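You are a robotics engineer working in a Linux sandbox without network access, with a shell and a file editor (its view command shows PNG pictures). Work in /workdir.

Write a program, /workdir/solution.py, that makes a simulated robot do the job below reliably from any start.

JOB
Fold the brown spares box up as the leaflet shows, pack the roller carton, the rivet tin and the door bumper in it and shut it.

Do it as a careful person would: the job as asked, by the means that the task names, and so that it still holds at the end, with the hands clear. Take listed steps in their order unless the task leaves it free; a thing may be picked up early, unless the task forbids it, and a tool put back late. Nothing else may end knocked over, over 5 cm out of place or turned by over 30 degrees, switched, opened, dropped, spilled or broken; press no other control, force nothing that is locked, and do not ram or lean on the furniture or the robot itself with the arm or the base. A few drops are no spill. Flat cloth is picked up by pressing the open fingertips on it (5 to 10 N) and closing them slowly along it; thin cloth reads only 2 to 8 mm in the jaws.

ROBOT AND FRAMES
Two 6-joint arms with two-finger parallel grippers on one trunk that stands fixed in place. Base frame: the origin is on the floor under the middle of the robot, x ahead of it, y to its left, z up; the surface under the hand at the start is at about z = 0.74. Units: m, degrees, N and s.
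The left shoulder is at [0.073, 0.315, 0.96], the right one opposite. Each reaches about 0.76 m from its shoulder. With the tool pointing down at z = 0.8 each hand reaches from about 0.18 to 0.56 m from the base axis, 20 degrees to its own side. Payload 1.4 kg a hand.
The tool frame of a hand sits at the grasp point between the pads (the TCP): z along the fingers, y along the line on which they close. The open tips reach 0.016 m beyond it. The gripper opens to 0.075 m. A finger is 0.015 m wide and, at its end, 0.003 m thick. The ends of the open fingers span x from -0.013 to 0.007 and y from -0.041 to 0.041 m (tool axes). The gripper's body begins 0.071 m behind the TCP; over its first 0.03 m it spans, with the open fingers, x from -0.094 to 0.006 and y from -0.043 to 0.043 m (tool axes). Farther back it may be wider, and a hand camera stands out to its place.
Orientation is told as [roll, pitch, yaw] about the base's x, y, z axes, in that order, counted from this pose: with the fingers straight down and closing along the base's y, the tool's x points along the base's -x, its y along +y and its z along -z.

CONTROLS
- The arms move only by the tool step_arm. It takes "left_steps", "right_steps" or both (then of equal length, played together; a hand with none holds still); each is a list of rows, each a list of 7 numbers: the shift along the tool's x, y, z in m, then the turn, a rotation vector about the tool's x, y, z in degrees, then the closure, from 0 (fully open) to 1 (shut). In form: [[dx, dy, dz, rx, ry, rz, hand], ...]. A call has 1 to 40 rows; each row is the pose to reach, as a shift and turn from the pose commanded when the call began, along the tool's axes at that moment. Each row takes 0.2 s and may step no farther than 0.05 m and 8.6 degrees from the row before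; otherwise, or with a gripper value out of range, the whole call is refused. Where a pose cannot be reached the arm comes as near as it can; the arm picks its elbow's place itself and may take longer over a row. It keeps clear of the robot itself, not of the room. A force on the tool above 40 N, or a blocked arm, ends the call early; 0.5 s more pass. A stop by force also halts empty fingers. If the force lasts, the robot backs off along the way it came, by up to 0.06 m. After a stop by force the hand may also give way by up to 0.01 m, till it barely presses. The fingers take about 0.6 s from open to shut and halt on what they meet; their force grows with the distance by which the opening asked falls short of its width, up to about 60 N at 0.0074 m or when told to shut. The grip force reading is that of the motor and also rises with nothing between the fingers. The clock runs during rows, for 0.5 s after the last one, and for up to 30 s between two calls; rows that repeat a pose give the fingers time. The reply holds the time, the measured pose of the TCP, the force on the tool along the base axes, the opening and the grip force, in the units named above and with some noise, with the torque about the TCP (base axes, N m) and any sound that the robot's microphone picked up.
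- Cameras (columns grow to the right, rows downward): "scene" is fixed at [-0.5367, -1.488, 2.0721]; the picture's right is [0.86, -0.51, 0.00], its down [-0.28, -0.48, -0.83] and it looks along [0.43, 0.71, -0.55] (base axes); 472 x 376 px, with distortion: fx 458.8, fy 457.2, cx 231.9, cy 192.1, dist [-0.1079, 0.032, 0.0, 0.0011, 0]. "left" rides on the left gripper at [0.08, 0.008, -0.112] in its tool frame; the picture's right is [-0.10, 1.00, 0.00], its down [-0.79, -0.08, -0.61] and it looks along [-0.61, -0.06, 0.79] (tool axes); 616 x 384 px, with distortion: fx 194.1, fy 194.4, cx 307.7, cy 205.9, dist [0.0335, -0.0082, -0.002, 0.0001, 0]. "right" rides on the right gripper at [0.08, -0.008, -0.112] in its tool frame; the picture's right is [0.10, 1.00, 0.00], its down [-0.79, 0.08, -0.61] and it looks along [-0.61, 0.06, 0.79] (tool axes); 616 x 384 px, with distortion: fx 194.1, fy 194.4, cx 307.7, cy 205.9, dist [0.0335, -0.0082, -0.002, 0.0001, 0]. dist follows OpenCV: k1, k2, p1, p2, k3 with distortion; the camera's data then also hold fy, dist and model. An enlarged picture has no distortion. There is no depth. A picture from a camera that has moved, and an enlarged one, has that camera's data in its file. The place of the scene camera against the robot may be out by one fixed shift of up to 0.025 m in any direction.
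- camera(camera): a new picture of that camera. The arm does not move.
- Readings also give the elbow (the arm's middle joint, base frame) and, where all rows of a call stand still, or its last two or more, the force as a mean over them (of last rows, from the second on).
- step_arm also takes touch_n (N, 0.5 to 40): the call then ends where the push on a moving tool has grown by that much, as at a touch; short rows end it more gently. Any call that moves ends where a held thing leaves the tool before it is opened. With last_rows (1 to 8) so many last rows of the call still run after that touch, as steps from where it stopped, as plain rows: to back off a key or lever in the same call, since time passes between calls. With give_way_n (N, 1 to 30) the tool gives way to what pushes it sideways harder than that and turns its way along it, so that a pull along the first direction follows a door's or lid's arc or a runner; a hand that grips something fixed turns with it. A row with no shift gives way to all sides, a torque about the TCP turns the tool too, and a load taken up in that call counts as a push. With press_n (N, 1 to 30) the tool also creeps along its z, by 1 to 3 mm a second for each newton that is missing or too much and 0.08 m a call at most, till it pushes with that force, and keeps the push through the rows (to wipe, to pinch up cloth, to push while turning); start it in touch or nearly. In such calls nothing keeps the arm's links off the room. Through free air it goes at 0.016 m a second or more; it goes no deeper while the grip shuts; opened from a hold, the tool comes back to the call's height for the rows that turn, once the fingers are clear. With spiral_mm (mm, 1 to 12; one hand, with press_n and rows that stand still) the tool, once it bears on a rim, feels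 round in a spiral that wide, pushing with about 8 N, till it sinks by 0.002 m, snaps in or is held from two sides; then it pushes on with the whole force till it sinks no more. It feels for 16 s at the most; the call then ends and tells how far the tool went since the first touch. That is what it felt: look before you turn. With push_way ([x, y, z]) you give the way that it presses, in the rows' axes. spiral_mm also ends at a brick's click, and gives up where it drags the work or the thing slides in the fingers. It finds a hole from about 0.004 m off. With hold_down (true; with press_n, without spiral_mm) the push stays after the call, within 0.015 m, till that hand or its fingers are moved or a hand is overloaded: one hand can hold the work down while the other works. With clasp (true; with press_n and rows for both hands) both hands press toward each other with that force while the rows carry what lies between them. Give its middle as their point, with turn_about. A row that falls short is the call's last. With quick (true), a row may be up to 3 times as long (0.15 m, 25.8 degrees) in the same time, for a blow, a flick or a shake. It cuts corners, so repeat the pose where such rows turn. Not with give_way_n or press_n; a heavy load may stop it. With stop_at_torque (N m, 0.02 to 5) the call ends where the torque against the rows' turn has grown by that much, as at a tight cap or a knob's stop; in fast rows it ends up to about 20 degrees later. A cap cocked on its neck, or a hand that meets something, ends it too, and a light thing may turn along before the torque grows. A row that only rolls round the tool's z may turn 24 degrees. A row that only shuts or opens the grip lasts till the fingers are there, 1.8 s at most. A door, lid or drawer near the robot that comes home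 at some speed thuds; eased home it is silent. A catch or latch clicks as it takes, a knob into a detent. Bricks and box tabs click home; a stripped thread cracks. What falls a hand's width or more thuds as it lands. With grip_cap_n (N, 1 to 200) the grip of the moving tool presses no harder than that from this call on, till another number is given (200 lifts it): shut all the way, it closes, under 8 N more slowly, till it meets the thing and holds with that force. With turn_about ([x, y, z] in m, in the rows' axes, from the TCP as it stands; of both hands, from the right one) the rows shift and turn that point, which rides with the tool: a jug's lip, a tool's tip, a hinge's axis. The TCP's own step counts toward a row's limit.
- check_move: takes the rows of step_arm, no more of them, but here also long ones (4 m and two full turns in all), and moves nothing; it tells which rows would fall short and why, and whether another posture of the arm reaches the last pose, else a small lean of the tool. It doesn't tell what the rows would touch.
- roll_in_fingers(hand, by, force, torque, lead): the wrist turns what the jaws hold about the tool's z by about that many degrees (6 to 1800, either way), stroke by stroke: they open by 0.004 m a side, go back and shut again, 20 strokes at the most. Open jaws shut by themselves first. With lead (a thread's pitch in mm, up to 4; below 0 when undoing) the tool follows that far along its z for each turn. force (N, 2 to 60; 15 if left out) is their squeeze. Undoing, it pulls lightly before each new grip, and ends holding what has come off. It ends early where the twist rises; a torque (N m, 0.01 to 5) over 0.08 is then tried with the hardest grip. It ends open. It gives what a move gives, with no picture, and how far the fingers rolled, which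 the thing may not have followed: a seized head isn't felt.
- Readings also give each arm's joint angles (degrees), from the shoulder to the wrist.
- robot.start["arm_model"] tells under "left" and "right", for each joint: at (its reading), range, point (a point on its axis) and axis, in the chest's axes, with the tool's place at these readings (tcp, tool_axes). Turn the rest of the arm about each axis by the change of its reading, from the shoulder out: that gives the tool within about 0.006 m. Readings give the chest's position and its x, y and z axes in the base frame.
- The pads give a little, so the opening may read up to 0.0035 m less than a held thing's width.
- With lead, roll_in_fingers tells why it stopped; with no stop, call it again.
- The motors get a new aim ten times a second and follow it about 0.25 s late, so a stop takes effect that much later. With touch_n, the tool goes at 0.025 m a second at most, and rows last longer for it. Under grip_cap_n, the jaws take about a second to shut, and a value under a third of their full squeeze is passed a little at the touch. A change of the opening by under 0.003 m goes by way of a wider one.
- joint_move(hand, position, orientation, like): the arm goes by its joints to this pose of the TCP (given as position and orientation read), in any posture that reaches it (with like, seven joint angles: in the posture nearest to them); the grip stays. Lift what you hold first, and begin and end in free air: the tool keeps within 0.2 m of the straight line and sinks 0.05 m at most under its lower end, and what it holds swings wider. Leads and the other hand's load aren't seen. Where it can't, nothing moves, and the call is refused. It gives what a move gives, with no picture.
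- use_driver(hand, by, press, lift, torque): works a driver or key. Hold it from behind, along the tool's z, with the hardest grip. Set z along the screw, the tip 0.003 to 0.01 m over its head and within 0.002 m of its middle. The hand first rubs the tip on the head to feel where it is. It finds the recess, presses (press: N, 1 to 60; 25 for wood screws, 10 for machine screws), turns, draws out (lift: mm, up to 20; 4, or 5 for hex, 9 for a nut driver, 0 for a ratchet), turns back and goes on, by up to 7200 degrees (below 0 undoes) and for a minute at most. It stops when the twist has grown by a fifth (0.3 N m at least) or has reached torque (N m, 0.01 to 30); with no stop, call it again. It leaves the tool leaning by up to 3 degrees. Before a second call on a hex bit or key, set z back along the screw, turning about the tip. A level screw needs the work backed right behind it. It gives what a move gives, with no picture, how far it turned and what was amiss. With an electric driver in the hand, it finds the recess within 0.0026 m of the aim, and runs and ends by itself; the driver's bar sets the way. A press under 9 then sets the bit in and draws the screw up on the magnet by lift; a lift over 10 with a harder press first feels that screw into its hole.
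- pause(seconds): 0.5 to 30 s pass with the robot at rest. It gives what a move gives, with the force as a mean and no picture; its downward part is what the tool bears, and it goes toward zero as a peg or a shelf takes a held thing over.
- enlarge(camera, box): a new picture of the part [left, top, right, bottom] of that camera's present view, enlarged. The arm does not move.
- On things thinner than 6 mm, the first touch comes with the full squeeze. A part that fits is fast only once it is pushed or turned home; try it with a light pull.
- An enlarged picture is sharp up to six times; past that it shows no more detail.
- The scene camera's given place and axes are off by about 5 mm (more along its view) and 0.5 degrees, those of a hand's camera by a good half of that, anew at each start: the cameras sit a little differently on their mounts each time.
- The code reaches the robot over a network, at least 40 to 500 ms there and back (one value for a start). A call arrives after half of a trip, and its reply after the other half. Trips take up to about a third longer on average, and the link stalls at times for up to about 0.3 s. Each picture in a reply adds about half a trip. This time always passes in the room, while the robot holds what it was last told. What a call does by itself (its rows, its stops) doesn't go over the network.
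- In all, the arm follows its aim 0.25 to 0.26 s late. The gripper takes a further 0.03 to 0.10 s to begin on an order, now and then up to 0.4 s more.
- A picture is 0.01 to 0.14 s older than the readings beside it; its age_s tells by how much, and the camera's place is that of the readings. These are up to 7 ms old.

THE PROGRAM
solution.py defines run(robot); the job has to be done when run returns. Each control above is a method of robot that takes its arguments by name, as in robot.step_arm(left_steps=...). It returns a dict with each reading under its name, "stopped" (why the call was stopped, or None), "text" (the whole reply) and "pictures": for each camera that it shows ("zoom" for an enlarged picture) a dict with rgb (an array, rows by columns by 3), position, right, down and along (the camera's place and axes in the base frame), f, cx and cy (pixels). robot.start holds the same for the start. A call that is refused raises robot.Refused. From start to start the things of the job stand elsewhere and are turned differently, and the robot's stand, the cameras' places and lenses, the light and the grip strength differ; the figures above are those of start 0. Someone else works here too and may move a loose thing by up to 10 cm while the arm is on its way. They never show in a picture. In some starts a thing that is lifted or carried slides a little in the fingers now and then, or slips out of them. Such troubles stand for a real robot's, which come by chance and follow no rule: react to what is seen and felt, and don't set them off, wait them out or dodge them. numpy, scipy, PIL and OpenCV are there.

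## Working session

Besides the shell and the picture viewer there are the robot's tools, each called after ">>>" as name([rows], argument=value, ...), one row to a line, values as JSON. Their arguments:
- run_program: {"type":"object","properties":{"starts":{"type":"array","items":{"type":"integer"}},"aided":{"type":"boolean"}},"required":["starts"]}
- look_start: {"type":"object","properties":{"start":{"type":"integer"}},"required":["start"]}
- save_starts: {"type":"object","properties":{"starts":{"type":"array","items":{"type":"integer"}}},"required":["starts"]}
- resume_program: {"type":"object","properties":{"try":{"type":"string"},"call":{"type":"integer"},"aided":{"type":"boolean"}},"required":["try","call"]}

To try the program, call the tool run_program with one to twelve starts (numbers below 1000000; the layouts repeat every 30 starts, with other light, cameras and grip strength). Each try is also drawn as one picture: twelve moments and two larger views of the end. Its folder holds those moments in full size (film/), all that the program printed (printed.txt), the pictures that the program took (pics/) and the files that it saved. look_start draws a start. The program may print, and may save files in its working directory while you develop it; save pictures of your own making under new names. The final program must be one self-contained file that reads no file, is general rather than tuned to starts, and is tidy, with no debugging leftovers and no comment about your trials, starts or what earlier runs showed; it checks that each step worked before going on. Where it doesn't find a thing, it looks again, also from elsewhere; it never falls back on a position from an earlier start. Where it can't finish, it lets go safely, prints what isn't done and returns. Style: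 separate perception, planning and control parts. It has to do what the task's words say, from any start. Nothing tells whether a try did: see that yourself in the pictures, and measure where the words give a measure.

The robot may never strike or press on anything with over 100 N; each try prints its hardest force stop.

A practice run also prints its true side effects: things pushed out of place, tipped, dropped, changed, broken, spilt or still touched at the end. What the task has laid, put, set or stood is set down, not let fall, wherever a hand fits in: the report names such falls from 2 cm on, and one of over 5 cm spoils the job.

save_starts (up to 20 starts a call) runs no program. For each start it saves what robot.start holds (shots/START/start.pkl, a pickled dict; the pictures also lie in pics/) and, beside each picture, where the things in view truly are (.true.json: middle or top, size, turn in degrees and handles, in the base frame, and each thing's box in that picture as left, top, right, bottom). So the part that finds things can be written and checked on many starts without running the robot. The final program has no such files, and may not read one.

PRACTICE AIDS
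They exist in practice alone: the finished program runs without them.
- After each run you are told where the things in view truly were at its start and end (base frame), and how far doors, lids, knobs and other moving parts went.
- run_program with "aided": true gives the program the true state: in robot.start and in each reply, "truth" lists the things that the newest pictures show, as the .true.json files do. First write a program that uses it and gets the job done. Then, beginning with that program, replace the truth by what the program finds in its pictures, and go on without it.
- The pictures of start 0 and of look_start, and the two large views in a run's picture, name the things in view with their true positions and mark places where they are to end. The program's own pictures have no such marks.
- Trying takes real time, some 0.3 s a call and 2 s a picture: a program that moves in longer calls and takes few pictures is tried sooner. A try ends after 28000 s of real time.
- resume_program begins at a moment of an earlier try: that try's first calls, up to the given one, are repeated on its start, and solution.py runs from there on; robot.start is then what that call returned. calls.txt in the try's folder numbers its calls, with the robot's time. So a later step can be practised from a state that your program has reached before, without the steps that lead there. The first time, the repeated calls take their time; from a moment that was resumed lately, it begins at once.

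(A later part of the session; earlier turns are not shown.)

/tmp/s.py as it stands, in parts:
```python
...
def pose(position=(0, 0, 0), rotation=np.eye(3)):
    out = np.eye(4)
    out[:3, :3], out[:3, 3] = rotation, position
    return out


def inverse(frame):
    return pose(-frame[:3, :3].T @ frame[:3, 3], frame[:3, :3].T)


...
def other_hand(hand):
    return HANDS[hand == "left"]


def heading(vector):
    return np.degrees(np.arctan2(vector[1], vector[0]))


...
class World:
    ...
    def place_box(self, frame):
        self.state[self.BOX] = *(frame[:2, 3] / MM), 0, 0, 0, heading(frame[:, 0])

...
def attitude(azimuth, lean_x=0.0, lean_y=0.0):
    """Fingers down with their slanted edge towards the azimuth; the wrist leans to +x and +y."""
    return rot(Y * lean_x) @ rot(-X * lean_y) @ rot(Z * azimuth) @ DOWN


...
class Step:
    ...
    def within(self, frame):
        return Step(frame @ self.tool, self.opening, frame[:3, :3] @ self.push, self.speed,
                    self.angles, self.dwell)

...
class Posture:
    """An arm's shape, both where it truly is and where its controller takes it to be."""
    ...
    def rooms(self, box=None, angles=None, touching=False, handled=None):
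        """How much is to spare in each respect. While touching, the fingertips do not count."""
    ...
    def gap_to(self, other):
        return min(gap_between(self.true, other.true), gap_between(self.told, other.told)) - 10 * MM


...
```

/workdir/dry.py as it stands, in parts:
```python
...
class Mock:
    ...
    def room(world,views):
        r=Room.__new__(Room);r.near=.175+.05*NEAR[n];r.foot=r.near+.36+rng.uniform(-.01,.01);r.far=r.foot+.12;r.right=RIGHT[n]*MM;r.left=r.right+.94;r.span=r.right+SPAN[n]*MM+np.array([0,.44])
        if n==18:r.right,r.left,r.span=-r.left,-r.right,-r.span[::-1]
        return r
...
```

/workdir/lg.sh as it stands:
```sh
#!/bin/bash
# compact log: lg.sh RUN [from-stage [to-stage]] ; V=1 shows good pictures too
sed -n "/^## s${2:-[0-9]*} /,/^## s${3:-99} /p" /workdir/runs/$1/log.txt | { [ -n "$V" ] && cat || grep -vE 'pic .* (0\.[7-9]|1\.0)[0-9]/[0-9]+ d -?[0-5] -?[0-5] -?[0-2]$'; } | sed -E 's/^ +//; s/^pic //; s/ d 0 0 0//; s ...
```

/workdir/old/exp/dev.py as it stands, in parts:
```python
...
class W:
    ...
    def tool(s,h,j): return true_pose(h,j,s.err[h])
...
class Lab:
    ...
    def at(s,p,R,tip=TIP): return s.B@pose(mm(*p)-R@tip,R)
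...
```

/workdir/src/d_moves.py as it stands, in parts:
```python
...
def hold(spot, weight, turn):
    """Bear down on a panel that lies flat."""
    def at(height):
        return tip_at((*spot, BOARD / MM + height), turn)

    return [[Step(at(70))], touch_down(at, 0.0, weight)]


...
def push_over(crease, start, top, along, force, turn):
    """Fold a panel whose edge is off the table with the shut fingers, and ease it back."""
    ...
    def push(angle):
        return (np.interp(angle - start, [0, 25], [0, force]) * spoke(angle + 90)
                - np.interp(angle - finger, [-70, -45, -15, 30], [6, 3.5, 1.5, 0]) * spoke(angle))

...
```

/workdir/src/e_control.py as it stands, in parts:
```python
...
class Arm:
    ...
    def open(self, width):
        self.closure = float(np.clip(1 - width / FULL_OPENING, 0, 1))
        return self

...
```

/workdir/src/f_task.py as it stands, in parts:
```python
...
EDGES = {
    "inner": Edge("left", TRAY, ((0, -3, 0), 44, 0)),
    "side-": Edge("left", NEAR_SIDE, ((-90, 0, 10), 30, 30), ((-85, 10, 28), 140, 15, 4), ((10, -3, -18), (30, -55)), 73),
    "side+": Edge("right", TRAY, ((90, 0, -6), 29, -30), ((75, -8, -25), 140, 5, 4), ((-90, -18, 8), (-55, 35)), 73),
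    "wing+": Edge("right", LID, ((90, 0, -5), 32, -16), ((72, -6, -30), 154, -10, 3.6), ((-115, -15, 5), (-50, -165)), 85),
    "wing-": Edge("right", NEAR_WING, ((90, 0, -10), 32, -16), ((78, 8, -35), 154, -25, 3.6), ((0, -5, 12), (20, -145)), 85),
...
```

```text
truly, at the start (base frame, m): brown spares box middle [0.423, -0.131, 0.741], turned -22.0 degrees; roller carton middle [0.364, 0.248, 0.751], turned -15.0 degrees; brown spares box inside top [0.424, -0.13, 0.743], turned -22.0 degrees; rivet tin middle [0.495, 0.286, 0.75], turned -4.0 degrees; door bumper middle [0.376, -0.396, 0.75], turned -160.0 degrees; brown spares box left lid wing middle [0.401, 0.099, 0.741], turned to 0.0 degrees (shut 90.0, open 0.0); brown spares box left back ear middle [0.353, 0.008, 0.741], turned to 0.0 degrees (shut 90.0, open 0.0); brown spares box left front ear middle [0.275, -0.181, 0.741], turned to -0.0 degrees (shut 90.0, open 0.0); brown spares box left side middle [0.314, -0.086, 0.741], turned to -0.0 degrees (shut 90.0, open 0.0); brown spares box front wall middle [0.384, -0.227, 0.741], turned to -0.0 degrees (shut 90.0, open 0.0); brown spares box wall top middle [0.373, -0.254, 0.741], turned to -0.0 degrees (shut 90.0, open 0.0); brown spares box inner wall middle [0.362, -0.282, 0.741], turned to -0.0 degrees (shut 90.0, open 0.0); brown spares box lid middle [0.499, 0.055, 0.741], turned to 0.0 degrees (shut 90.0, open 0.0); brown spares box back wall middle [0.462, -0.036, 0.741], turned to -0.0 degrees (shut 90.0, open 0.0); brown spares box lid flap middle [0.535, 0.142, 0.741], turned to 0.0 degrees (shut 90.0, open 0.0); brown spares box right front ear middle [0.494, -0.271, 0.741], turned to -0.0 degrees (shut 90.0, open 0.0)
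truly, at the end (base frame, m): brown spares box middle [0.383, -0.074, 0.742], turned 0.0 degrees; roller carton middle [0.479, -0.397, 0.751], turned 91.0 degrees; brown spares box inside top [0.383, -0.072, 0.743], turned 0.0 degrees; rivet tin middle [0.316, -0.335, 0.75], turned 100.0 degrees; door bumper middle [0.376, -0.396, 0.75], turned -160.0 degrees; brown spares box wall top middle [0.383, -0.147, 0.795], turned to 80.2 degrees (shut 90.0, open 0.0); brown spares box lid flap middle [0.381, 0.221, 0.742], turned to 0.3 degrees (shut 90.0, open 0.0); brown spares box front wall middle [0.383, -0.151, 0.768], turned to 89.5 degrees (shut 90.0, open 0.0); brown spares box inner wall middle [0.383, -0.144, 0.77], turned to 98.9 degrees (shut 90.0, open 0.0); brown spares box left lid wing middle [0.275, 0.13, 0.745], turned to 11.3 degrees (shut 90.0, open 0.0); brown spares box lid middle [0.381, 0.127, 0.741], turned to 0.0 degrees (shut 90.0, open 0.0); brown spares box right lid wing middle [0.468, 0.131, 0.762], turned to 90.3 degrees (shut 90.0, open 0.0); brown spares box left side middle [0.29, -0.074, 0.768], turned to 88.7 degrees (shut 90.0, open 0.0); brown spares box right side middle [0.475, -0.073, 0.768], turned to 88.7 degrees (shut 90.0, open 0.0); brown spares box back wall middle [0.382, 0.029, 0.742], turned to -0.1 degrees (shut 90.0, open 0.0); brown spares box left back ear middle [0.319, 0.0, 0.769], turned to 87.2 degrees (shut 90.0, open 0.0)
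truly, parts that move: brown spares box left lid wing turns from 90 (shut) to 0 (open) degrees: 0 at the start, 0 to 30.5 on the way, 11.3 at the end; brown spares box left back ear turns from 90 (shut) to 0 (open) degrees: 0 at the start, -1.1 to 151.5 on the way, 87.2 at the end; brown spares box left front ear turns from 90 (shut) to 0 (open) degrees: -0 at the start, -1.1 to 134.3 on the way, 89.6 at the end; brown spares box left side turns from 90 (shut) to 0 (open) degrees: -0 at the start, -0 to 134.8 on the way, 88.7 at the end; brown spares box front wall turns from 90 (shut) to 0 (open) degrees: -0 at the start, -0.2 to 94.9 on the way, 89.5 at the end; brown spares box wall top turns from 90 (shut) to 0 (open) degrees: -0 at the start, -0 to 96.7 on the way, 80.2 at the end; brown spares box inner wall turns from 90 (shut) to 0 (open) degrees: -0 at the start, -0 to 103.2 on the way, 98.9 at the end; brown spares box lid turns from 90 (shut) to 0 (open) degrees: 0 at the start, -0.2 to 0.9 on the way, 0 at the end
STOPPED at 11 fold the lid's wings and flap folding the wing-

start 19: the program ran to its end; ended at 800 s after 337 calls; force stops 0; side effects: none; picture: runs/072_start19/film.png
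truly, at the start (base frame, m): brown spares box middle [0.35, -0.069, 0.741], turned -171.0 degrees; roller carton middle [0.329, 0.247, 0.751], turned -17.0 degrees; brown spares box inside top [0.351, -0.07, 0.743], turned -171.0 degrees; rivet tin middle [0.232, 0.195, 0.75], turned 20.0 degrees; door bumper middle [0.36, -0.476, 0.75], turned -64.0 degrees; brown spares box inner wall middle [0.324, 0.092, 0.741], turned to -0.0 degrees (shut 90.0, open 0.0); brown spares box back wall middle [0.367, -0.171, 0.741], turned to -0.0 degrees (shut 90.0, open 0.0); brown spares box wall top middle [0.329, 0.063, 0.741], turned to -0.0 degrees (shut 90.0, open 0.0); brown spares box lid middle [0.383, -0.267, 0.741], turned to 0.0 degrees (shut 90.0, open 0.0); brown spares box front wall middle [0.334, 0.033, 0.741], turned to -0.0 degrees (shut 90.0, open 0.0); brown spares box right back ear middle [0.25, -0.189, 0.741], turned to 0.0 degrees (shut 90.0, open 0.0); brown spares box right lid wing middle [0.277, -0.288, 0.741], turned to 0.0 degrees (shut 90.0, open 0.0); brown spares box right front ear middle [0.218, 0.014, 0.741], turned to -0.0 degrees (shut 90.0, open 0.0); brown spares box left front ear middle [0.451, 0.051, 0.741], turned to -0.0 degrees (shut 90.0, open 0.0); brown spares box right side middle [0.234, -0.088, 0.741], turned to 0.0 degrees (shut 90.0, open 0.0); brown spares box left back ear middle [0.483, -0.151, 0.741], turned to 0.0 degrees (shut 90.0, open 0.0)
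truly, at the end (base frame, m): brown spares box middle [0.386, 0.072, 0.742], turned -180.0 degrees; roller carton middle [0.356, 0.285, 0.751], turned -24.0 degrees; brown spares box inside top [0.386, 0.071, 0.743], turned -180.0 degrees; rivet tin middle [0.232, 0.195, 0.75], turned 20.0 degrees; door bumper middle [0.468, 0.266, 0.75], turned 89.0 degrees; brown spares box wall top middle [0.386, 0.146, 0.795], turned to 79.6 degrees (shut 90.0, open 0.0); brown spares box lid flap middle [0.388, -0.222, 0.742], turned to 0.4 degrees (shut 90.0, open 0.0); brown spares box front wall middle [0.386, 0.149, 0.768], turned to 89.6 degrees (shut 90.0, open 0.0); brown spares box inner wall middle [0.386, 0.142, 0.77], turned to 99.5 degrees (shut 90.0, open 0.0); brown spares box right lid wing middle [0.283, -0.133, 0.752], turned to 32.8 degrees (shut 90.0, open 0.0); brown spares box lid middle [0.387, -0.129, 0.741], turned to 0.1 degrees (shut 90.0, open 0.0); brown spares box left lid wing middle [0.474, -0.132, 0.762], turned to 92.2 degrees (shut 90.0, open 0.0); brown spares box right side middle [0.294, 0.072, 0.768], turned to 88.7 degrees (shut 90.0, open 0.0); brown spares box left side middle [0.478, 0.073, 0.768], turned to 88.7 degrees (shut 90.0, open 0.0); brown spares box back wall middle [0.387, -0.031, 0.742], turned to -0.1 degrees (shut 90.0, open 0.0); brown spares box right back ear middle [0.324, -0.003, 0.769], turned to 87.2 degrees (shut 90.0, open 0.0)
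truly, parts that move: brown spares box inner wall turns from 90 (shut) to 0 (open) degrees: -0 at the start, -0 to 108.7 on the way, 99.5 at the end; brown spares box back wall turns from 90 (shut) to 0 (open) degrees: -0 at the start, -0.6 to 0.2 on the way, -0.1 at the end; brown spares box wall top turns from 90 (shut) to 0 (open) degrees: -0 at the start, -0 to 97.3 on the way, 79.6 at the end; brown spares box lid turns from 90 (shut) to 0 (open) degrees: 0 at the start, -0.2 to 0.3 on the way, 0.1 at the end; brown spares box front wall turns from 90 (shut) to 0 (open) degrees: -0 at the start, -0.2 to 95.3 on the way, 89.6 at the end; brown spares box right back ear turns from 90 (shut) to 0 (open) degrees: 0 at the start, 0 to 151.4 on the way, 87.2 at the end; brown spares box right lid wing turns from 90 (shut) to 0 (open) degrees: 0 at the start, 0 to 45.4 on the way, 32.8 at the end; brown spares box right front ear turns from 90 (shut) to 0 (open) degrees: -0 at the start, -0 to 134.3 on the way, 89.6 at the end
moving the roller carton aside: the grip missed
   resumed after stopped in row 21 (left hand): the held thing left the tool; the commanded pose is now the measured one
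STOPPED at 11 fold the lid's wings and flap folding the wing-

start 23: the program ran to its end; ended at 698 s after 303 calls; force stops 0; side effects: none; picture: runs/072_start23/film.png
truly, at the start (base frame, m): brown spares box middle [0.317, -0.162, 0.741], turned -161.0 degrees; roller carton middle [0.335, 0.123, 0.751], turned -13.0 degrees; brown spares box inside top [0.318, -0.163, 0.743], turned -161.0 degrees; rivet tin middle [0.28, 0.221, 0.75], turned 109.0 degrees; door bumper middle [0.308, -0.559, 0.75], turned 65.0 degrees; brown spares box back wall middle [0.351, -0.259, 0.741], turned to -0.0 degrees (shut 90.0, open 0.0); brown spares box inner wall middle [0.264, -0.008, 0.741], turned to -0.0 degrees (shut 90.0, open 0.0); brown spares box wall top middle [0.274, -0.036, 0.741], turned to -0.0 degrees (shut 90.0, open 0.0); brown spares box right back ear middle [0.24, -0.297, 0.741], turned to 0.0 degrees (shut 90.0, open 0.0); brown spares box front wall middle [0.283, -0.064, 0.741], turned to -0.0 degrees (shut 90.0, open 0.0); brown spares box right side middle [0.206, -0.201, 0.741], turned to -0.0 degrees (shut 90.0, open 0.0); brown spares box lid middle [0.384, -0.352, 0.741], turned to 0.0 degrees (shut 90.0, open 0.0); brown spares box left front ear middle [0.395, -0.026, 0.741], turned to -0.0 degrees (shut 90.0, open 0.0); brown spares box right lid wing middle [0.284, -0.39, 0.741], turned to 0.0 degrees (shut 90.0, open 0.0); brown spares box left back ear middle [0.463, -0.22, 0.741], turned to 0.0 degrees (shut 90.0, open 0.0); brown spares box left side middle [0.429, -0.123, 0.741], turned to 0.0 degrees (shut 90.0, open 0.0)
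truly, at the end (base frame, m): brown spares box middle [0.376, 0.071, 0.742], turned 179.0 degrees; roller carton middle [0.486, 0.233, 0.751], turned 0.0 degrees; brown spares box inside top [0.376, 0.069, 0.743], turned 179.0 degrees; rivet tin middle [0.28, 0.221, 0.75], turned 109.0 degrees; door bumper middle [0.379, 0.248, 0.75], turned -1.0 degrees; brown spares box wall top middle [0.377, 0.144, 0.795], turned to 81.7 degrees (shut 90.0, open 0.0); brown spares box lid flap middle [0.372, -0.224, 0.742], turned to 0.4 degrees (shut 90.0, open 0.0); brown spares box right front ear middle [0.314, 0.145, 0.769], turned to 89.6 degrees (shut 90.0, open 0.0); brown spares box front wall middle [0.377, 0.147, 0.768], turned to 89.5 degrees (shut 90.0, open 0.0); brown spares box inner wall middle [0.377, 0.14, 0.769], turned to 97.5 degrees (shut 90.0, open 0.0); brown spares box right lid wing middle [0.284, -0.133, 0.762], turned to 83.3 degrees (shut 90.0, open 0.0); brown spares box lid middle [0.373, -0.131, 0.741], turned to 0.0 degrees (shut 90.0, open 0.0); brown spares box left lid wing middle [0.46, -0.135, 0.762], turned to 91.4 degrees (shut 90.0, open 0.0); brown spares box right side middle [0.284, 0.072, 0.768], turned to 88.8 degrees (shut 90.0, open 0.0); grey care caddy middle [0.355, 0.491, 0.756], turned -90.0 degrees; leaflet middle [0.6, -0.138, 0.885], turned -90.0 degrees
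truly, parts that move: brown spares box back wall turns from 90 (shut) to 0 (open) degrees: -0 at the start, -1.1 to 0.3 on the way, -0 at the end; brown spares box inner wall turns from 90 (shut) to 0 (open) degrees: -0 at the start, -0 to 101.1 on the way, 97.5 at the end; brown spares box wall top turns from 90 (shut) to 0 (open) degrees: -0 at the start, -0 to 97.2 on the way, 81.7 at the end; brown spares box right back ear turns from 90 (shut) to 0 (open) degrees: 0 at the start, -1.1 to 151.8 on the way, 87.6 at the end; brown spares box front wall turns from 90 (shut) to 0 (open) degrees: -0 at the start, -0.2 to 94.8 on the way, 89.5 at the end; brown spares box right side turns from 90 (shut) to 0 (open) degrees: -0 at the start, -0 to 134.8 on the way, 88.8 at the end; brown spares box lid turns from 90 (shut) to 0 (open) degrees: 0 at the start, -0.3 to 0.9 on the way, 0 at the end; brown spares box left front ear turns from 90 (shut) to 0 (open) degrees: -0 at the start, -2.8 to 133.6 on the way, 89.6 at the end
STOPPED at 11 fold the lid's wings and flap folding the wing-

start 25: the program ran to its end; ended at 1025 s after 400 calls; force stops 0; side effects: none; picture: runs/072_start25/film.png
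truly, at the start (base frame, m): brown spares box middle [0.446, -0.089, 0.741], turned 152.0 degrees; roller carton middle [0.343, 0.204, 0.751], turned 69.0 degrees; brown spares box inside top [0.445, -0.09, 0.743], turned 152.0 degrees; rivet tin middle [0.507, 0.201, 0.75], turned 64.0 degrees; door bumper middle [0.404, -0.511, 0.75], turned 9.0 degrees; grey care caddy middle [0.455, 0.491, 0.756], turned -90.0 degrees; brown spares box right back ear middle [0.293, -0.125, 0.741], turned to 0.0 degrees (shut 90.0, open 0.0); brown spares box right lid wing middle [0.256, -0.22, 0.741], turned to 0.0 degrees (shut 90.0, open 0.0); brown spares box back wall middle [0.398, -0.18, 0.741], turned to -0.0 degrees (shut 90.0, open 0.0); brown spares box lid middle [0.352, -0.267, 0.741], turned to -0.0 degrees (shut 90.0, open 0.0); brown spares box right side middle [0.341, -0.034, 0.741], turned to 0.0 degrees (shut 90.0, open 0.0); brown spares box lid flap middle [0.309, -0.35, 0.741], turned to 0.0 degrees (shut 90.0, open 0.0); brown spares box left back ear middle [0.502, -0.234, 0.741], turned to 0.0 degrees (shut 90.0, open 0.0); brown spares box left lid wing middle [0.446, -0.32, 0.741], turned to 0.0 degrees (shut 90.0, open 0.0); brown spares box right front ear middle [0.389, 0.057, 0.741], turned to -0.0 degrees (shut 90.0, open 0.0); brown spares box front wall middle [0.494, 0.003, 0.741], turned to -0.0 degrees (shut 90.0, open 0.0)
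truly, at the end (base frame, m): brown spares box middle [0.377, 0.075, 0.741], turned -180.0 degrees; brown spares box wall top middle [0.376, 0.148, 0.795], turned to 82.6 degrees (shut 90.0, open 0.0); brown spares box right front ear middle [0.314, 0.148, 0.768], turned to 89.6 degrees (shut 90.0, open 0.0); brown spares box front wall middle [0.376, 0.151, 0.768], turned to 89.5 degrees (shut 90.0, open 0.0); brown spares box inner wall middle [0.376, 0.144, 0.769], turned to 97.1 degrees (shut 90.0, open 0.0); brown spares box lid flap middle [0.376, 0.141, 0.766], turned to 86.9 degrees (shut 90.0, open 0.0); brown spares box lid middle [0.377, 0.07, 0.791], turned to 92.7 degrees (shut 90.0, open 0.0); brown spares box right lid wing middle [0.289, 0.072, 0.771], turned to 88.1 degrees (shut 90.0, open 0.0); brown spares box right side middle [0.285, 0.074, 0.768], turned to 89.5 degrees (shut 90.0, open 0.0); brown spares box left side middle [0.468, 0.075, 0.768], turned to 89.5 degrees (shut 90.0, open 0.0); grey care caddy middle [0.455, 0.491, 0.756], turned -90.0 degrees; brown spares box right back ear middle [0.314, 0.001, 0.768], turned to 89.6 degrees (shut 90.0, open 0.0); brown spares box back wall middle [0.377, -0.002, 0.768], turned to 90.0 degrees (shut 90.0, open 0.0); leaflet middle [0.705, -0.18, 0.885], turned -93.0 degrees
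truly, parts that move: brown spares box right back ear turns from 90 (shut) to 0 (open) degrees: 0 at the start, -0.2 to 151.3 on the way, 89.6 at the end; brown spares box right lid wing turns from 90 (shut) to 0 (open) degrees: 0 at the start, 0 to 148.1 on the way, 88.1 at the end; brown spares box back wall turns from 90 (shut) to 0 (open) degrees: -0 at the start, -0.7 to 90.5 on the way, 90 at the end; brown spares box lid turns from 90 (shut) to 0 (open) degrees: -0 at the start, -0.3 to 92.7 on the way, 92.7 at the end; brown spares box right side turns from 90 (shut) to 0 (open) degrees: 0 at the start, 0 to 133 on the way, 89.5 at the end; brown spares box lid flap turns from 90 (shut) to 0 (open) degrees: 0 at the start, 0 to 112.4 on the way, 86.9 at the end; brown spares box left back ear turns from 90 (shut) to 0 (open) degrees: 0 at the start, -2.7 to 151.3 on the way, 89.6 at the end; brown spares box left lid wing turns from 90 (shut) to 0 (open) degrees: 0 at the start, 0 to 154.9 on the way, 91.3 at the end
finished 1005.2 front=90/90 top=105/83 inner=84/97 back=93/90 lid=85/93 flap=79/87 side+=87/89 front ear+=82/90 back ear+=86/90 wing+=89/91 side-=87/89 front ear-=82/90 back ear-=84/90 wing-=85/88

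start 27: the program ran to its end; ended at 745 s after 306 calls; force stops 0; side effects: none; picture: runs/072_start27/film.png
truly, at the start (base frame, m): brown spares box middle [0.32, 0.006, 0.741], turned 174.0 degrees; roller carton middle [0.273, 0.268, 0.751], turned 130.0 degrees; brown spares box inside top [0.32, 0.005, 0.743], turned 174.0 degrees; rivet tin middle [0.463, 0.252, 0.75], turned 6.0 degrees; door bumper middle [0.46, -0.371, 0.75], turned 15.0 degrees; brown spares box inner wall middle [0.336, 0.168, 0.741], turned to -0.0 degrees (shut 90.0, open 0.0); brown spares box wall top middle [0.333, 0.139, 0.741], turned to -0.0 degrees (shut 90.0, open 0.0); brown spares box front wall middle [0.33, 0.109, 0.741], turned to -0.0 degrees (shut 90.0, open 0.0); brown spares box left front ear middle [0.447, 0.097, 0.741], turned to -0.0 degrees (shut 90.0, open 0.0); brown spares box right front ear middle [0.213, 0.12, 0.741], turned to -0.0 degrees (shut 90.0, open 0.0); brown spares box back wall middle [0.309, -0.096, 0.741], turned to -0.0 degrees (shut 90.0, open 0.0); brown spares box right back ear middle [0.192, -0.084, 0.741], turned to 0.0 degrees (shut 90.0, open 0.0); brown spares box left side middle [0.437, -0.005, 0.741], turned to 0.0 degrees (shut 90.0, open 0.0); brown spares box lid middle [0.3, -0.194, 0.741], turned to 0.0 degrees (shut 90.0, open 0.0); brown spares box right lid wing middle [0.193, -0.186, 0.741], turned to 0.0 degrees (shut 90.0, open 0.0); brown spares box right side middle [0.202, 0.018, 0.741], turned to -0.0 degrees (shut 90.0, open 0.0)
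truly, at the end (base frame, m): brown spares box middle [0.378, 0.075, 0.742], turned 180.0 degrees; roller carton middle [0.273, 0.268, 0.751], turned 130.0 degrees; brown spares box inside top [0.378, 0.074, 0.743], turned 180.0 degrees; rivet tin middle [0.463, 0.252, 0.75], turned 6.0 degrees; door bumper middle [0.386, 0.326, 0.75], turned -1.0 degrees; brown spares box wall top middle [0.378, 0.149, 0.795], turned to 79.9 degrees (shut 90.0, open 0.0); brown spares box right front ear middle [0.315, 0.149, 0.769], turned to 89.6 degrees (shut 90.0, open 0.0); brown spares box lid flap middle [0.378, -0.219, 0.742], turned to 0.3 degrees (shut 90.0, open 0.0); brown spares box front wall middle [0.378, 0.152, 0.768], turned to 89.5 degrees (shut 90.0, open 0.0); brown spares box inner wall middle [0.378, 0.145, 0.77], turned to 99.2 degrees (shut 90.0, open 0.0); brown spares box right lid wing middle [0.271, -0.129, 0.744], turned to 8.1 degrees (shut 90.0, open 0.0); brown spares box lid middle [0.378, -0.126, 0.741], turned to 0.1 degrees (shut 90.0, open 0.0); brown spares box right side middle [0.286, 0.075, 0.768], turned to 88.7 degrees (shut 90.0, open 0.0); brown spares box left lid wing middle [0.464, -0.129, 0.762], turned to 92.8 degrees (shut 90.0, open 0.0); brown spares box left side middle [0.47, 0.075, 0.768], turned to 88.7 degrees (shut 90.0, open 0.0); brown spares box right back ear middle [0.315, 0.001, 0.769], turned to 87.0 degrees (shut 90.0, open 0.0)
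truly, parts that move: brown spares box inner wall turns from 90 (shut) to 0 (open) degrees: -0 at the start, -0 to 102.8 on the way, 99.2 at the end; brown spares box wall top turns from 90 (shut) to 0 (open) degrees: -0 at the start, -0 to 96.7 on the way, 79.9 at the end; brown spares box front wall turns from 90 (shut) to 0 (open) degrees: -0 at the start, -0.2 to 95 on the way, 89.5 at the end; brown spares box left front ear turns from 90 (shut) to 0 (open) degrees: -0 at the start, -3.2 to 134.4 on the way, 89.6 at the end; brown spares box right front ear turns from 90 (shut) to 0 (open) degrees: -0 at the start, -0.3 to 134.5 on the way, 89.6 at the end; brown spares box back wall turns from 90 (shut) to 0 (open) degrees: -0 at the start, -0.6 to 0.2 on the way, -0.1 at the end; brown spares box right back ear turns from 90 (shut) to 0 (open) degrees: 0 at the start, -0.3 to 151 on the way, 87 at the end; brown spares box left side turns from 90 (shut) to 0 (open) degrees: 0 at the start, 0 to 136.1 on the way, 88.7 at the end
STOPPED at 11 fold the lid's wings and flap folding the wing-
```

```bash
cd /workdir
for s in 1 3 18 19 23 27; do echo "== $s"; ./lg.sh 072_start$s 11 | sed -E 's/(front|back) ear.=[0-9\/]+ ?//g' | cut -c1-700; done; cat tr.sh
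```

```text
== 1
## s11 call 287;# folding wing- 287 t752;# lifting edge of wing- 287 t752;box 372 83 0 err 1 0 0.2 ;box 371 83 -0 err 3 -1 0.2 wing-=12/12;box 371 83 0 err 1 -1 0.1 wing-=10/12;roller carton 350 296 ov 0.93 sh 0.66 err 1 -3 -1;rivet tin 455 370 ov 0.91 sh 0.91 err 1 -5 0;door bumper 545 514 ov 0.90 sh 0.82 err 164 60 3;# folding wing- 320 t848;box 370 82 1 err 2 -2 0.5 wing-=80/81;!! STOPPED at 11 fold lid's wings and flap folding wing-;
== 3
## s11 call 264;# folding wing- 264 t636;# lifting edge of wing- 264 t636;box 372 74 -1 err 0 1 0.3 ;# lifting edge of wing- 272 t656;# sliding box 272 t656;box 385 75 -0 err 0 -1 -0.0 ;box 384 75 -1 err 0 1 0.4 ;box 384 75 -1 err 1 0 0.1 wing-=11/10;311 l 0.63/191 d -1 -1 0;box 384 75 -1 err -1 -1 0.2 wing-=10/10;roller carton 381 375 ov 0.80 sh 0.81 err 6 1 -1;rivet tin 466 378 ov 0.92 sh 0.92 err 0 -3 0;door bumper 447 274 ov 0.83 sh 0.97 err -1 -6 -3;# folding wing- 312 t742;box 384 75 -0 err 2 -2 0.0 wing-=9/8;332 l 0.64/199 d 0 0 1;box 384 75 -0 err 0 -1 0.3 wing-=7/8;roller carton 380 374 ov 0.81 sh 0.81 err 5 0 -1;rivet tin 465 378 ov 0.81 sh 0.81 err -1 -3 0;door bumper 447 274 ov 0
== 18
## s11 call 268;# folding wing- 268 t611;# lifting edge of wing- 268 t611;# sliding box 268 t611;box 383 74 -0 err 2 -2 -0.0 ;box 383 74 -0 err 1 0 0.1 ;box 383 74 -0 err 2 -1 -0.1 wing-=12/10;box 383 74 -0 err 1 -2 0.0 wing-=9/10;roller carton 484 397 ov 0.92 sh 0.92 err 5 0 -1;rivet tin 319 332 ov 0.89 sh 0.89 err 3 -3 0;door bumper 378 392 ov 0.85 sh 0.86 err 2 -4 -0;# folding wing- 306 t687;box 383 74 -0 err 2 -2 -0.0 wing-=14/11;box 383 74 -0 err 0 -2 -0.0 wing-=11/11;roller carton 484 395 ov 0.92 sh 0.92 err 5 -2 3;rivet tin 318 332 ov 0.88 sh 0.88 err 2 -3 0;door bumper 377 391 ov 0.85 sh 0.86 err 1 -5 -2;!! STOPPED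 at 11 fold lid's wings and flap folding wing-;
== 19
## s11 call 274;# folding wing- 274 t650;# lifting edge of wing- 274 t650;# sliding box 274 t650;box 387 72 -1 err 2 0 0.1 ;box 386 72 -1 err 1 1 0.4 ;box 387 72 -0 err 3 -1 0.1 wing-=12/12;box 387 72 -0 err 0 -1 0.1 wing-=11/12;roller carton 357 283 ov 0.93 sh 0.93 err 1 -2 0;rivet tin 234 194 ov 0.90 sh 0.90 err 2 -1 0;door bumper 469 263 ov 0.94 sh 0.95 err 1 -3 -1;# folding wing- 314 t731;box 386 73 0 err 2 -1 0.2 wing-=32/33;box 386 72 0 err 0 -1 0.1 wing-=32/33;roller carton 357 283 ov 0.93 sh 0.93 err 1 -2 0;rivet tin 234 194 ov 0.90 sh 0.90 err 2 -1 0;door bumper 467 261 ov 0.93 sh 0.94 err -1 -5 -1;!! STOPPED at 11 fold lid's wings and flap folding wing-;
== 23
## s11 call 248;# folding wing- 248 t564;# lifting edge of wing- 248 t564;# sliding box 248 t564;box 378 71 -1 err 2 0 -0.1 ;box 376 71 -1 err 1 2 0.3 ;box 376 71 -1 err 3 -1 -0.1 wing-=11/11;box 376 71 -1 err 0 -2 -0.1 wing-=11/11;roller carton 486 228 ov 0.91 sh 0.91 err 0 -5 -0;rivet tin 282 218 ov 0.90 sh 0.90 err 2 -3 0;door bumper 381 243 ov 0.92 sh 0.95 err 2 -5 1;# folding wing- 286 t642;299 r 0.67/101 d 1 -1 0;box 376 71 -1 err 3 -2 -0.1 wing-=85/83;!! STOPPED at 11 fold lid's wings and flap folding wing-;
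== 27
## s11 call 245;# folding wing- 245 t583;# lifting edge of wing- 245 t583;# sliding box 245 t583;box 379 76 0 err 0 -1 0.1 inner=93/99 ;box 378 76 -0 err 0 1 0.3 inner=93/99 ;box 378 75 -0 err 1 -1 0.1 inner=93/99 wing-=10/10;box 378 75 -0 err -1 -1 -0.1 inner=93/99 wing-=11/10;roller carton 273 266 ov 0.93 sh 0.94 err 0 -2 -2;rivet tin 460 246 ov 0.88 sh 0.88 err -3 -6 0;door bumper 385 318 ov 0.88 sh 0.95 err -1 -8 1;# folding wing- 283 t667;289 r 0.68/142 d -2 0 0;box 378 75 -0 err 0 -1 0.2 inner=93/99 wing-=9/8;box 378 75 0 err -1 -1 -0.1 inner=93/99 wing-=8/8;roller carton 273 266 ov 0.93 sh 0.93 err 0 -2 -2;rivet tin 462 247 ov 0.88 sh 0.88 err -1 -5 0;door bumper 385 319 ov 0.89 sh 0.
#!/bin/bash
# tr.sh RUN from-call to-call
awk "\$1>=$2 && \$1<=$3" /workdir/runs/$1/trace.txt | sed -E 's/ \| /|/g; s/box //; s/; the comm.*//; s/stopped in //' | cut -c1-170
```

```bash
cd /workdir && cat > tc.sh <<'E'
#!/bin/bash
# tc.sh RUN a b COLS...: compact trace with chosen crease columns (1 front 2 top 3 inner 4 back 5 lid 6 flap 7 side+ 8 fe+ 9 be+ 10 wing+ 11 side- 12 fe- 13 be- 14 wing-)
r=$1;a=$2;b=$3;shift 3
./tr.sh $r $a $b | sed -E 's/ err [^|]*\|/|/; s/ op 0//g' | awk -F'|' -v C="$*" '{n=split($NF,a," "); m=split(C,c," "); r=""; for(i=1;i<=m;i++)r=r" "a[c[i]]; for(i=15;i<=n&&i<24;i++)r=r" "a[i]; $NF=r; print}' OFS='|'
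E
chmod +x tc.sh; ./tc.sh 072_start27 262 273 5 14; echo; ./tc.sh 072_start19 292 303 5 14; ./tc.sh 072_start19 317 326 5 14; echo; ./tc.sh 072_start23 266 276 5 14;  ./tc.sh 072_start23 289 297 5 14; echo;  ./lg.sh 072_start6 4 | cut -c1-500;  ./tc.sh 072_start6 119 129 11; ./tc.sh 072_start6 144 153 11
```

```text
263 r -107 -218 56 ln -10|378 76 -0| 0 10
264 r -155 -227 40 ln -35|378 76 -0| 0 10
265 l -47 222 226 ln -1|378 76 -0| 0 10
266 l 21 -147 73 ln 12|378 75 -0| 0 10
269 l 21 -146 5 ln 12|378 75 -0| 0 10
270 l 19 -148 4 ln 12|r -45 -232 17 ln -34|378 75 -0| 0 10
271 r -47 -232 17 ln -34|378 75 -0| 0 10
272 r -50 -230 18 ln -34|378 75 -0| 0 10
273 l 18 -146 71 ln 12|r -102 -229 84 ln -35|378 75 -0| 0 10

294 r -104 -217 57 ln -10|386 72 -1| 0 11
295 r -151 -226 39 ln -40|386 72 -1| 0 11
296 l -56 226 222 ln 1|386 72 -1| 0 11
297 l 21 -143 73 ln 12|387 72 -1| 0 11
300 l 21 -146 3 ln 12|386 72 -1| 0 11
301 l 21 -148 4 ln 12|r -45 -232 16 ln -39|387 72 -0| 0 12
302 r -46 -231 17 ln -39|387 72 -0| 0 12
303 r -48 -231 17 ln -39|387 72 -0| 0 12
317 l -40 92 233 ln 0|387 72 -0| 0 12
318 l 18 -143 73 ln 12|387 72 -0| 0 12
321 l 22 -147 4 ln 12|387 72 -0| 0 12
322 l 22 -147 4 ln 12|r -124 -231 28 ln -40|386 73 0| 0 45
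323 r -124 -231 28 ln -40|386 73 0| 0 44
324 r -125 -231 26 ln -40|386 73 0| 0 42
325 l 19 -149 69 ln 12|r -105 -227 85 ln -41|386 73 0| 0 33

266 r -104 -214 57 ln -10|376 71 -1| 0 10
267 r -153 -225 39 ln -35|376 71 -1| 0 10
268 l -49 226 221 ln 1|376 71 -1| 0 10
269 l 19 -142 73 ln 11|376 71 -1| 0 10
272 l 20 -146 4 ln 12|376 71 -1| 0 10
273 l 20 -146 4 ln 12|r -46 -230 17 ln -34|376 71 -1| 0 11
274 r -46 -230 17 ln -34|376 71 -1| 0 11
275 r -47 -230 17 ln -34|376 71 -1| 0 11
276 l 21 -145 70 ln 12|r -102 -229 84 ln -34|376 71 -1| 0 11
289 l -35 93 231 ln 0|376 71 -1| 0 11
290 l 19 -144 74 ln 12|376 71 -1| 0 11
293 l 20 -146 3 ln 12|376 71 -1| 0 11
294 l 21 -146 3 ln 12|r -70 -226 23 ln -36|376 71 -1| 0 133
295 r -68 -226 22 ln -36|376 71 -1| 0 137
296 r -67 -226 20 ln -36|376 71 -1| 0 142
297 l 22 -147 71 ln 12|r -105 -226 85 ln -36|376 71 -1| 0 83

## s4 call 103;# folding side- 103 t215;# lifting edge of side- 103 t215;# sliding box 103 t215;box 389 -22 -1 err 0 -1 0.2 ;box 386 -22 -1 err 0 -1 0.1 ;box 387 -20 -2 err 0 0 0.3 side-=10/10;box 387 -20 -2 err 0 -1 0.2 side-=9/10;roller carton 311 290 ov 0.94 sh 0.94 err 0 -3 -1;rivet tin 495 264 ov 0.88 sh 0.88 err -2 -5 0;door bumper 420 348 ov 0.88 sh 0.88 err -2 -4 -1;# folding side- 141 t289;box 390 -19 -3 err -1 0 0.3 side-=31/29;box 390 -19 -3 err 0 -1 0.2 side-=28/29;roller carton 310 
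121 l -113 30 55 ln 10|386 -22 -1| 8
122 l -168 13 38 ln 33|386 -21 -1| 8
123 r -52 -278 224 ln -2|386 -21 -1| 8
124 r 30 -57 73 ln -23|386 -21 -1| 8
127 r 31 -54 5 ln -23|386 -22 -1| 8
128 l -49 19 26 ln 32|r 30 -53 5 ln -24|388 -21 -2| 10
129 l -53 18 27 ln 32|388 -21 -2| 10
144 r -37 -150 234 ln -1|387 -20 -2| 10
145 r 30 -56 74 ln -23|387 -20 -2| 10
148 r 31 -55 4 ln -23|387 -20 -2| 10
149 l -125 18 42 ln 32|r 29 -54 4 ln -24|389 -19 -3| 55
150 l -125 18 42 ln 32|390 -19 -3| 54
151 l -126 18 41 ln 32|390 -19 -3| 53
152 l -120 11 90 ln 33|r 26 -55 72 ln -24|390 -19 -3| 29
```

```bash
cd /workdir && grep -A14 -- '--- 322 ' runs/072_start19/texts.txt | cut -c1-260 | head -16; grep -A8 -- '--- 149 ' runs/072_start6/texts.txt | cut -c1-260 | head -8; cat > /tmp/t.py <<'E'
import sys; sys.path.insert(0,'/workdir')
from dev import *
for run,n in [(27,268),(19,299),(19,320),(23,271),(23,292),(6,126),(6,147)]:
    v,T,A,th,g,w=pickle.load(open(f'runs/072_start{run}/views/{n}.pkl','rb'));t=inverse(w.box)@w.tool(v.hand,v.joints)
    print(run,n,v.hand,'lean x',round(heading([-t[2,2],-t[0,2]])),'face',round(np.degrees(np.arcsin(t[2,1]))),'az',round(heading(t[:,1])),v.joints)
E
python /tmp/t.py; sed -n 60,140p src/b_arm.py
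```

```text
--- 322 step_arm None
clock: 759.2
left_position: [0.3984, -0.0724, 0.7557]
left_orientation: [-11.5, -5.4, 0.3]
left_wrist_force: [-1.5, 3.8, 19.6]
left_mean force: [-1.6, 3.05, 20.45]
left_ft_torque: [-0.07, 0.03, -0.03]
left_opening: 0.0
left_grip_force: 33.1
left_joint angles: [42.8, 60.8, 0.0, 64.9, 42.5, 85.3, 43.0]
left_elbow: [0.2441, 0.13, 1.089]
right_position: [0.2727, -0.1646, 0.775]
right_orientation: [30.7, -32.7, 64.7]
right_wrist_force: [-11.4, -0.2, 8.4]
right_mean force: [-11.44, -0.24, 8.78]
--- 149 step_arm None
clock: 321.6
left_position: [0.2725, 0.0091, 0.7953]
left_orientation: [-28.9, -27.7, -73.1]
left_wrist_force: [-12.2, 2.9, 9.8]
left_mean force: [-14.18, 4.01, 10.44]
left_ft_torque: [-0.1, 0.04, -0.07]
left_opening: 0.0
27 268 right lean x 9 face 15 az 170 [ 20.6   6.5 149.1  18.9  37.7 -50.9]
19 299 right lean x 8 face 15 az 171 [ 19.1   6.9 151.3  12.4  39.5 -57.6]
19 320 right lean x 7 face 15 az 170 [ 19.1   6.3 151.8  12.2  39.4 -57.1]
23 271 right lean x 8 face 15 az 170 [ 22.4   4.7 151.9  15.7  35.4 -50.9]
23 292 right lean x 8 face 15 az 170 [ 21.9   4.1 152.   16.7  35.3 -52. ]
6 126 left lean x 10 face -13 az 4 [-52.3  19.9 131.1   5.9 -27.6  24.3]
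6 147 left lean x 10 face -13 az 5 [-51.3  20.3 131.4   6.  -28.4  25.7]
    return min(joint_margin(joints) * 2.5 * MM, stretch - 5 * MM)


def tip_jacobian(hand, joints):
    """Shift of the fingertips (rows: per joint, m a radian)."""
    frames = link_frames(hand, joints)
    tip = apply(frames[-1] @ FLANGE, TIP)
    axes = [frame[:3, :3] @ axis for frame, axis in zip(frames, JOINT_AXES)]
    return np.cross(axes, [tip - frame[:3, 3] for frame in frames])


def gravity_torque(hand, joints):
    frames = link_frames(hand, joints)
    places = np.array([frame[:3, 3] for frame in frames])
    axes = np.array([frame[:3, :3] @ axis for frame, axis in zip(frames, JOINT_AXES)])
    masses = np.array([0, 1.47, 0.98, 0.47, 0.4, 0.7])
    centres = np.array([places[0], places[1:3].mean(0), places[2:4].mean(0), places[4], places[4],
                        apply(frames[5], mm(76, 0, 0))])
    levers = np.array([masses[j:] @ (centres[j:] - places[j]) for j in range(6)])
    return 9.81 * (levers[:, 0] * axes[:, 1] - levers[:, 1] * axes[:, 0])


# What an arm's readings leave out: joint zeros, sag (degrees per N m), the place (mm) and
# lean of its base, and the place of the fingertips (mm). Likely values and their spreads.
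ERROR_MEAN = np.r_[np.zeros(6), 0.03, 0.11, 0.37, 0, 0, 0, 0, -0.8, -1, 0, -0.5]
ERROR_SPREAD = np.r_[1.2, 1.2, 1.5, 2.5, 2.5, 3.0, 0.03, 0.06, 0.12, 5, 5, 3, 0.3, 0.3, 1, 1, 1]


def true_pose(hand, joints, errors):
    bent = joints + errors[:6]
    bent[1:] += errors[[6, 7, 8, 8, 8]] * gravity_torque(hand, joints)[1:]
    base = pose(errors[9:12] * MM) @ about(ARM_BASE[hand], np.append(errors[12:14], 0))
    return base @ forward(hand, bent) @ pose(errors[14:17] * MM)


# The shape of an arm, as balls (x, y, z, radius)

def _finger_balls():
    """One finger: its pad lies in the plane y = 0 and it thickens towards +y."""
    levels = [(14, -5, 3), (10, -9, 4), (5, -14, 4.5), (0, -19, 5), (-6, -24, 6.5), (-13, -30, 8.5),
              (-21, -37, 12), (-30, -46, 15), (-41, -60, 20), (-57, -92, 27)]
    return np.array([mm(x, thick / 2, z, thick / 2) for z, end, thick in levels
                     for x in np.linspace(6.5 - thick / 2, end + thick / 2, 3 if z > 7 else 5)])


FINGER_BALLS = _finger_balls()
BODY_BALLS = mm(*[(x, y, -78, 12) for x in np.linspace(-4, -84, 5) for y in np.linspace(-35, 35, 5)],
                *[(-44, 0, z, 31) for z in range(-105, -190, -20)],
                (-88, -46, -72, 12), (-88, 46, -78, 12), (-78, 0, -95, 16))
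CAMERA_BALLS = mm(*[(x, 0, -124, 10) for x in range(0, 80, 15)], (88, 0, -122, 24))
FOREARM_BALLS = mm((0, 0, 0, 50), *[(x, 0, 60, 38) for x in range(45, 246, 25)])
WRIST_BALLS = mm((40, 0, 0, 36), (74, 0, 35, 34), (74, 0, 67, 34))
PLATFORM = mm((-300, -440, 820), (160, 440, 860))


def carried(frame, balls):
    return np.column_stack([apply(frame, balls[:, :3]), balls[:, 3]])


def hand_balls(tool, opening, camera=True):
    finger = FINGER_BALLS + [0, opening / 2, 0, 0]
    parts = [finger, finger * [1, -1, 1, 1], BODY_BALLS] + [CAMERA_BALLS] * camera
    return carried(tool, np.vstack(parts))


def arm_balls(hand, joints):
    """The forearm and the wrist with its motor."""
    frames = link_frames(hand, joints)
    return np.vstack([carried(frames[2], FOREARM_BALLS), carried(frames[3], WRIST_BALLS)])


def gap_between(a, b):
    return (cdist(a[:, :3], b[:, :3]) - a[:, 3:] - b[:, 3]).min()


def gaps_to_block(balls, block):
    beyond = np.maximum(block[0] - balls[:, :3], balls[:, :3] - block[1])
    return np.linalg.norm(np.maximum(beyond, 0), axis=1) + np.minimum(beyond.max(1), 0) - balls[:, 3]
```

```bash
cd /workdir && cat > t_att.py <<'E'
"""room for push attitudes in saved worlds"""
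from dev import *
def survey(crease,stage,grid,runs=(1,3,5,12,18,19,23,25,27)):
    e=EDGES[crease];res=[];W=[]
    for r in runs:
        w=pickle.load(open(f'runs/072_start{r}/s{stage}.pkl','rb'))[0];x,y,sp=e.station;w.place_box(pose([min(x,w.room.foot-sp)-.008,y,.74]));W.append(w)
    hp=[[Posture.at(w,other_hand(e.hand),hold(e.holder[1],18,attitude(*e.holder[0]))[1][-1].within(w.box))] for w in W]
    for a in grid:
        t=attitude(*a);m=push_over(crease,10,*e.push[1:],t);R={}
        for w,h in zip(W,hp):
            for s in [m[0][0],*m[1][1::4],m[1][-1]]:
                p=Posture.at(w,e.hand,s.within(w.box))
                for k,v in dict(p.rooms(None,s.angles,True),arm=p.gap_to(h[0])).items():R[k]=min(R.get(k,1),v)
        n=t[:,1]*np.sign(-t[:,1]@PANELS[crease].outward);k=min(R,key=R.get)
        res.append((round(R[k]*1000),k[:3],round(-np.degrees(np.arcsin(n[2]))),a))
    print(crease,*res)
if __name__=='__main__':
    survey('wing-',11,list(itertools.product((78,90,102),(8,2,-4),(-35,-25))))
    survey('side-',4,list(itertools.product((-85,-95,-105),(10,4,-2),(28,20))))
E
python t_att.py
```

```text
wing- (13, 'pla', 15, (78, 8, -35)) (7, 'arm', 13, (78, 8, -25)) (5, 'pla', 9, (78, 2, -35)) (5, 'pla', 7, (78, 2, -25)) (-2, 'pla', 3, (78, -4, -35)) (-3, 'pla', 1, (78, -4, -25)) (11, 'pla', 8, (90, 8, -35)) (6, 'arm', 8, (90, 8, -25)) (1, 'pla', 2, (90, 2, -35)) (-2, 'pla', 2, (90, 2, -25)) (-11, 'pla', -4, (90, -4, -35)) (-14, 'pla', -4, (90, -4, -25)) (-3, 'pla', 1, (102, 8, -35)) (-6, 'pla', 3, (102, 8, -25)) (-13, 'pla', -5, (102, 2, -35)) (-16, 'pla', -3, (102, 2, -25)) (-20, 'pla', -11, (102, -4, -35)) (-23, 'pla', -9, (102, -4, -25))
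side- (3, 'pla', 12, (-85, 10, 28)) (4, 'pla', 12, (-85, 10, 20)) (-5, 'pla', 6, (-85, 4, 28)) (-5, 'pla', 6, (-85, 4, 20)) (-13, 'pla', 0, (-85, -2, 28)) (-14, 'pla', 0, (-85, -2, 20)) (-3, 'pla', 8, (-95, 10, 28)) (-6, 'pla', 8, (-95, 10, 20)) (-14, 'pla', 2, (-95, 4, 28)) (-17, 'pla', 2, (-95, 4, 20)) (-19, 'pla', -4, (-95, -2, 28)) (-26, 'pla', -4, (-95, -2, 20)) (-12, 'pla', 3, (-105, 10, 28)) (-17, 'pla', 5, (-105, 10, 20)) (-18, 'pla', -3, (-105, 4, 28)) (-23, 'pla', -1, (-105, 4, 20)) (-27, 'pla', -9, (-105, -2, 28)) (-30, 'pla', -7, (-105, -2, 20))
```

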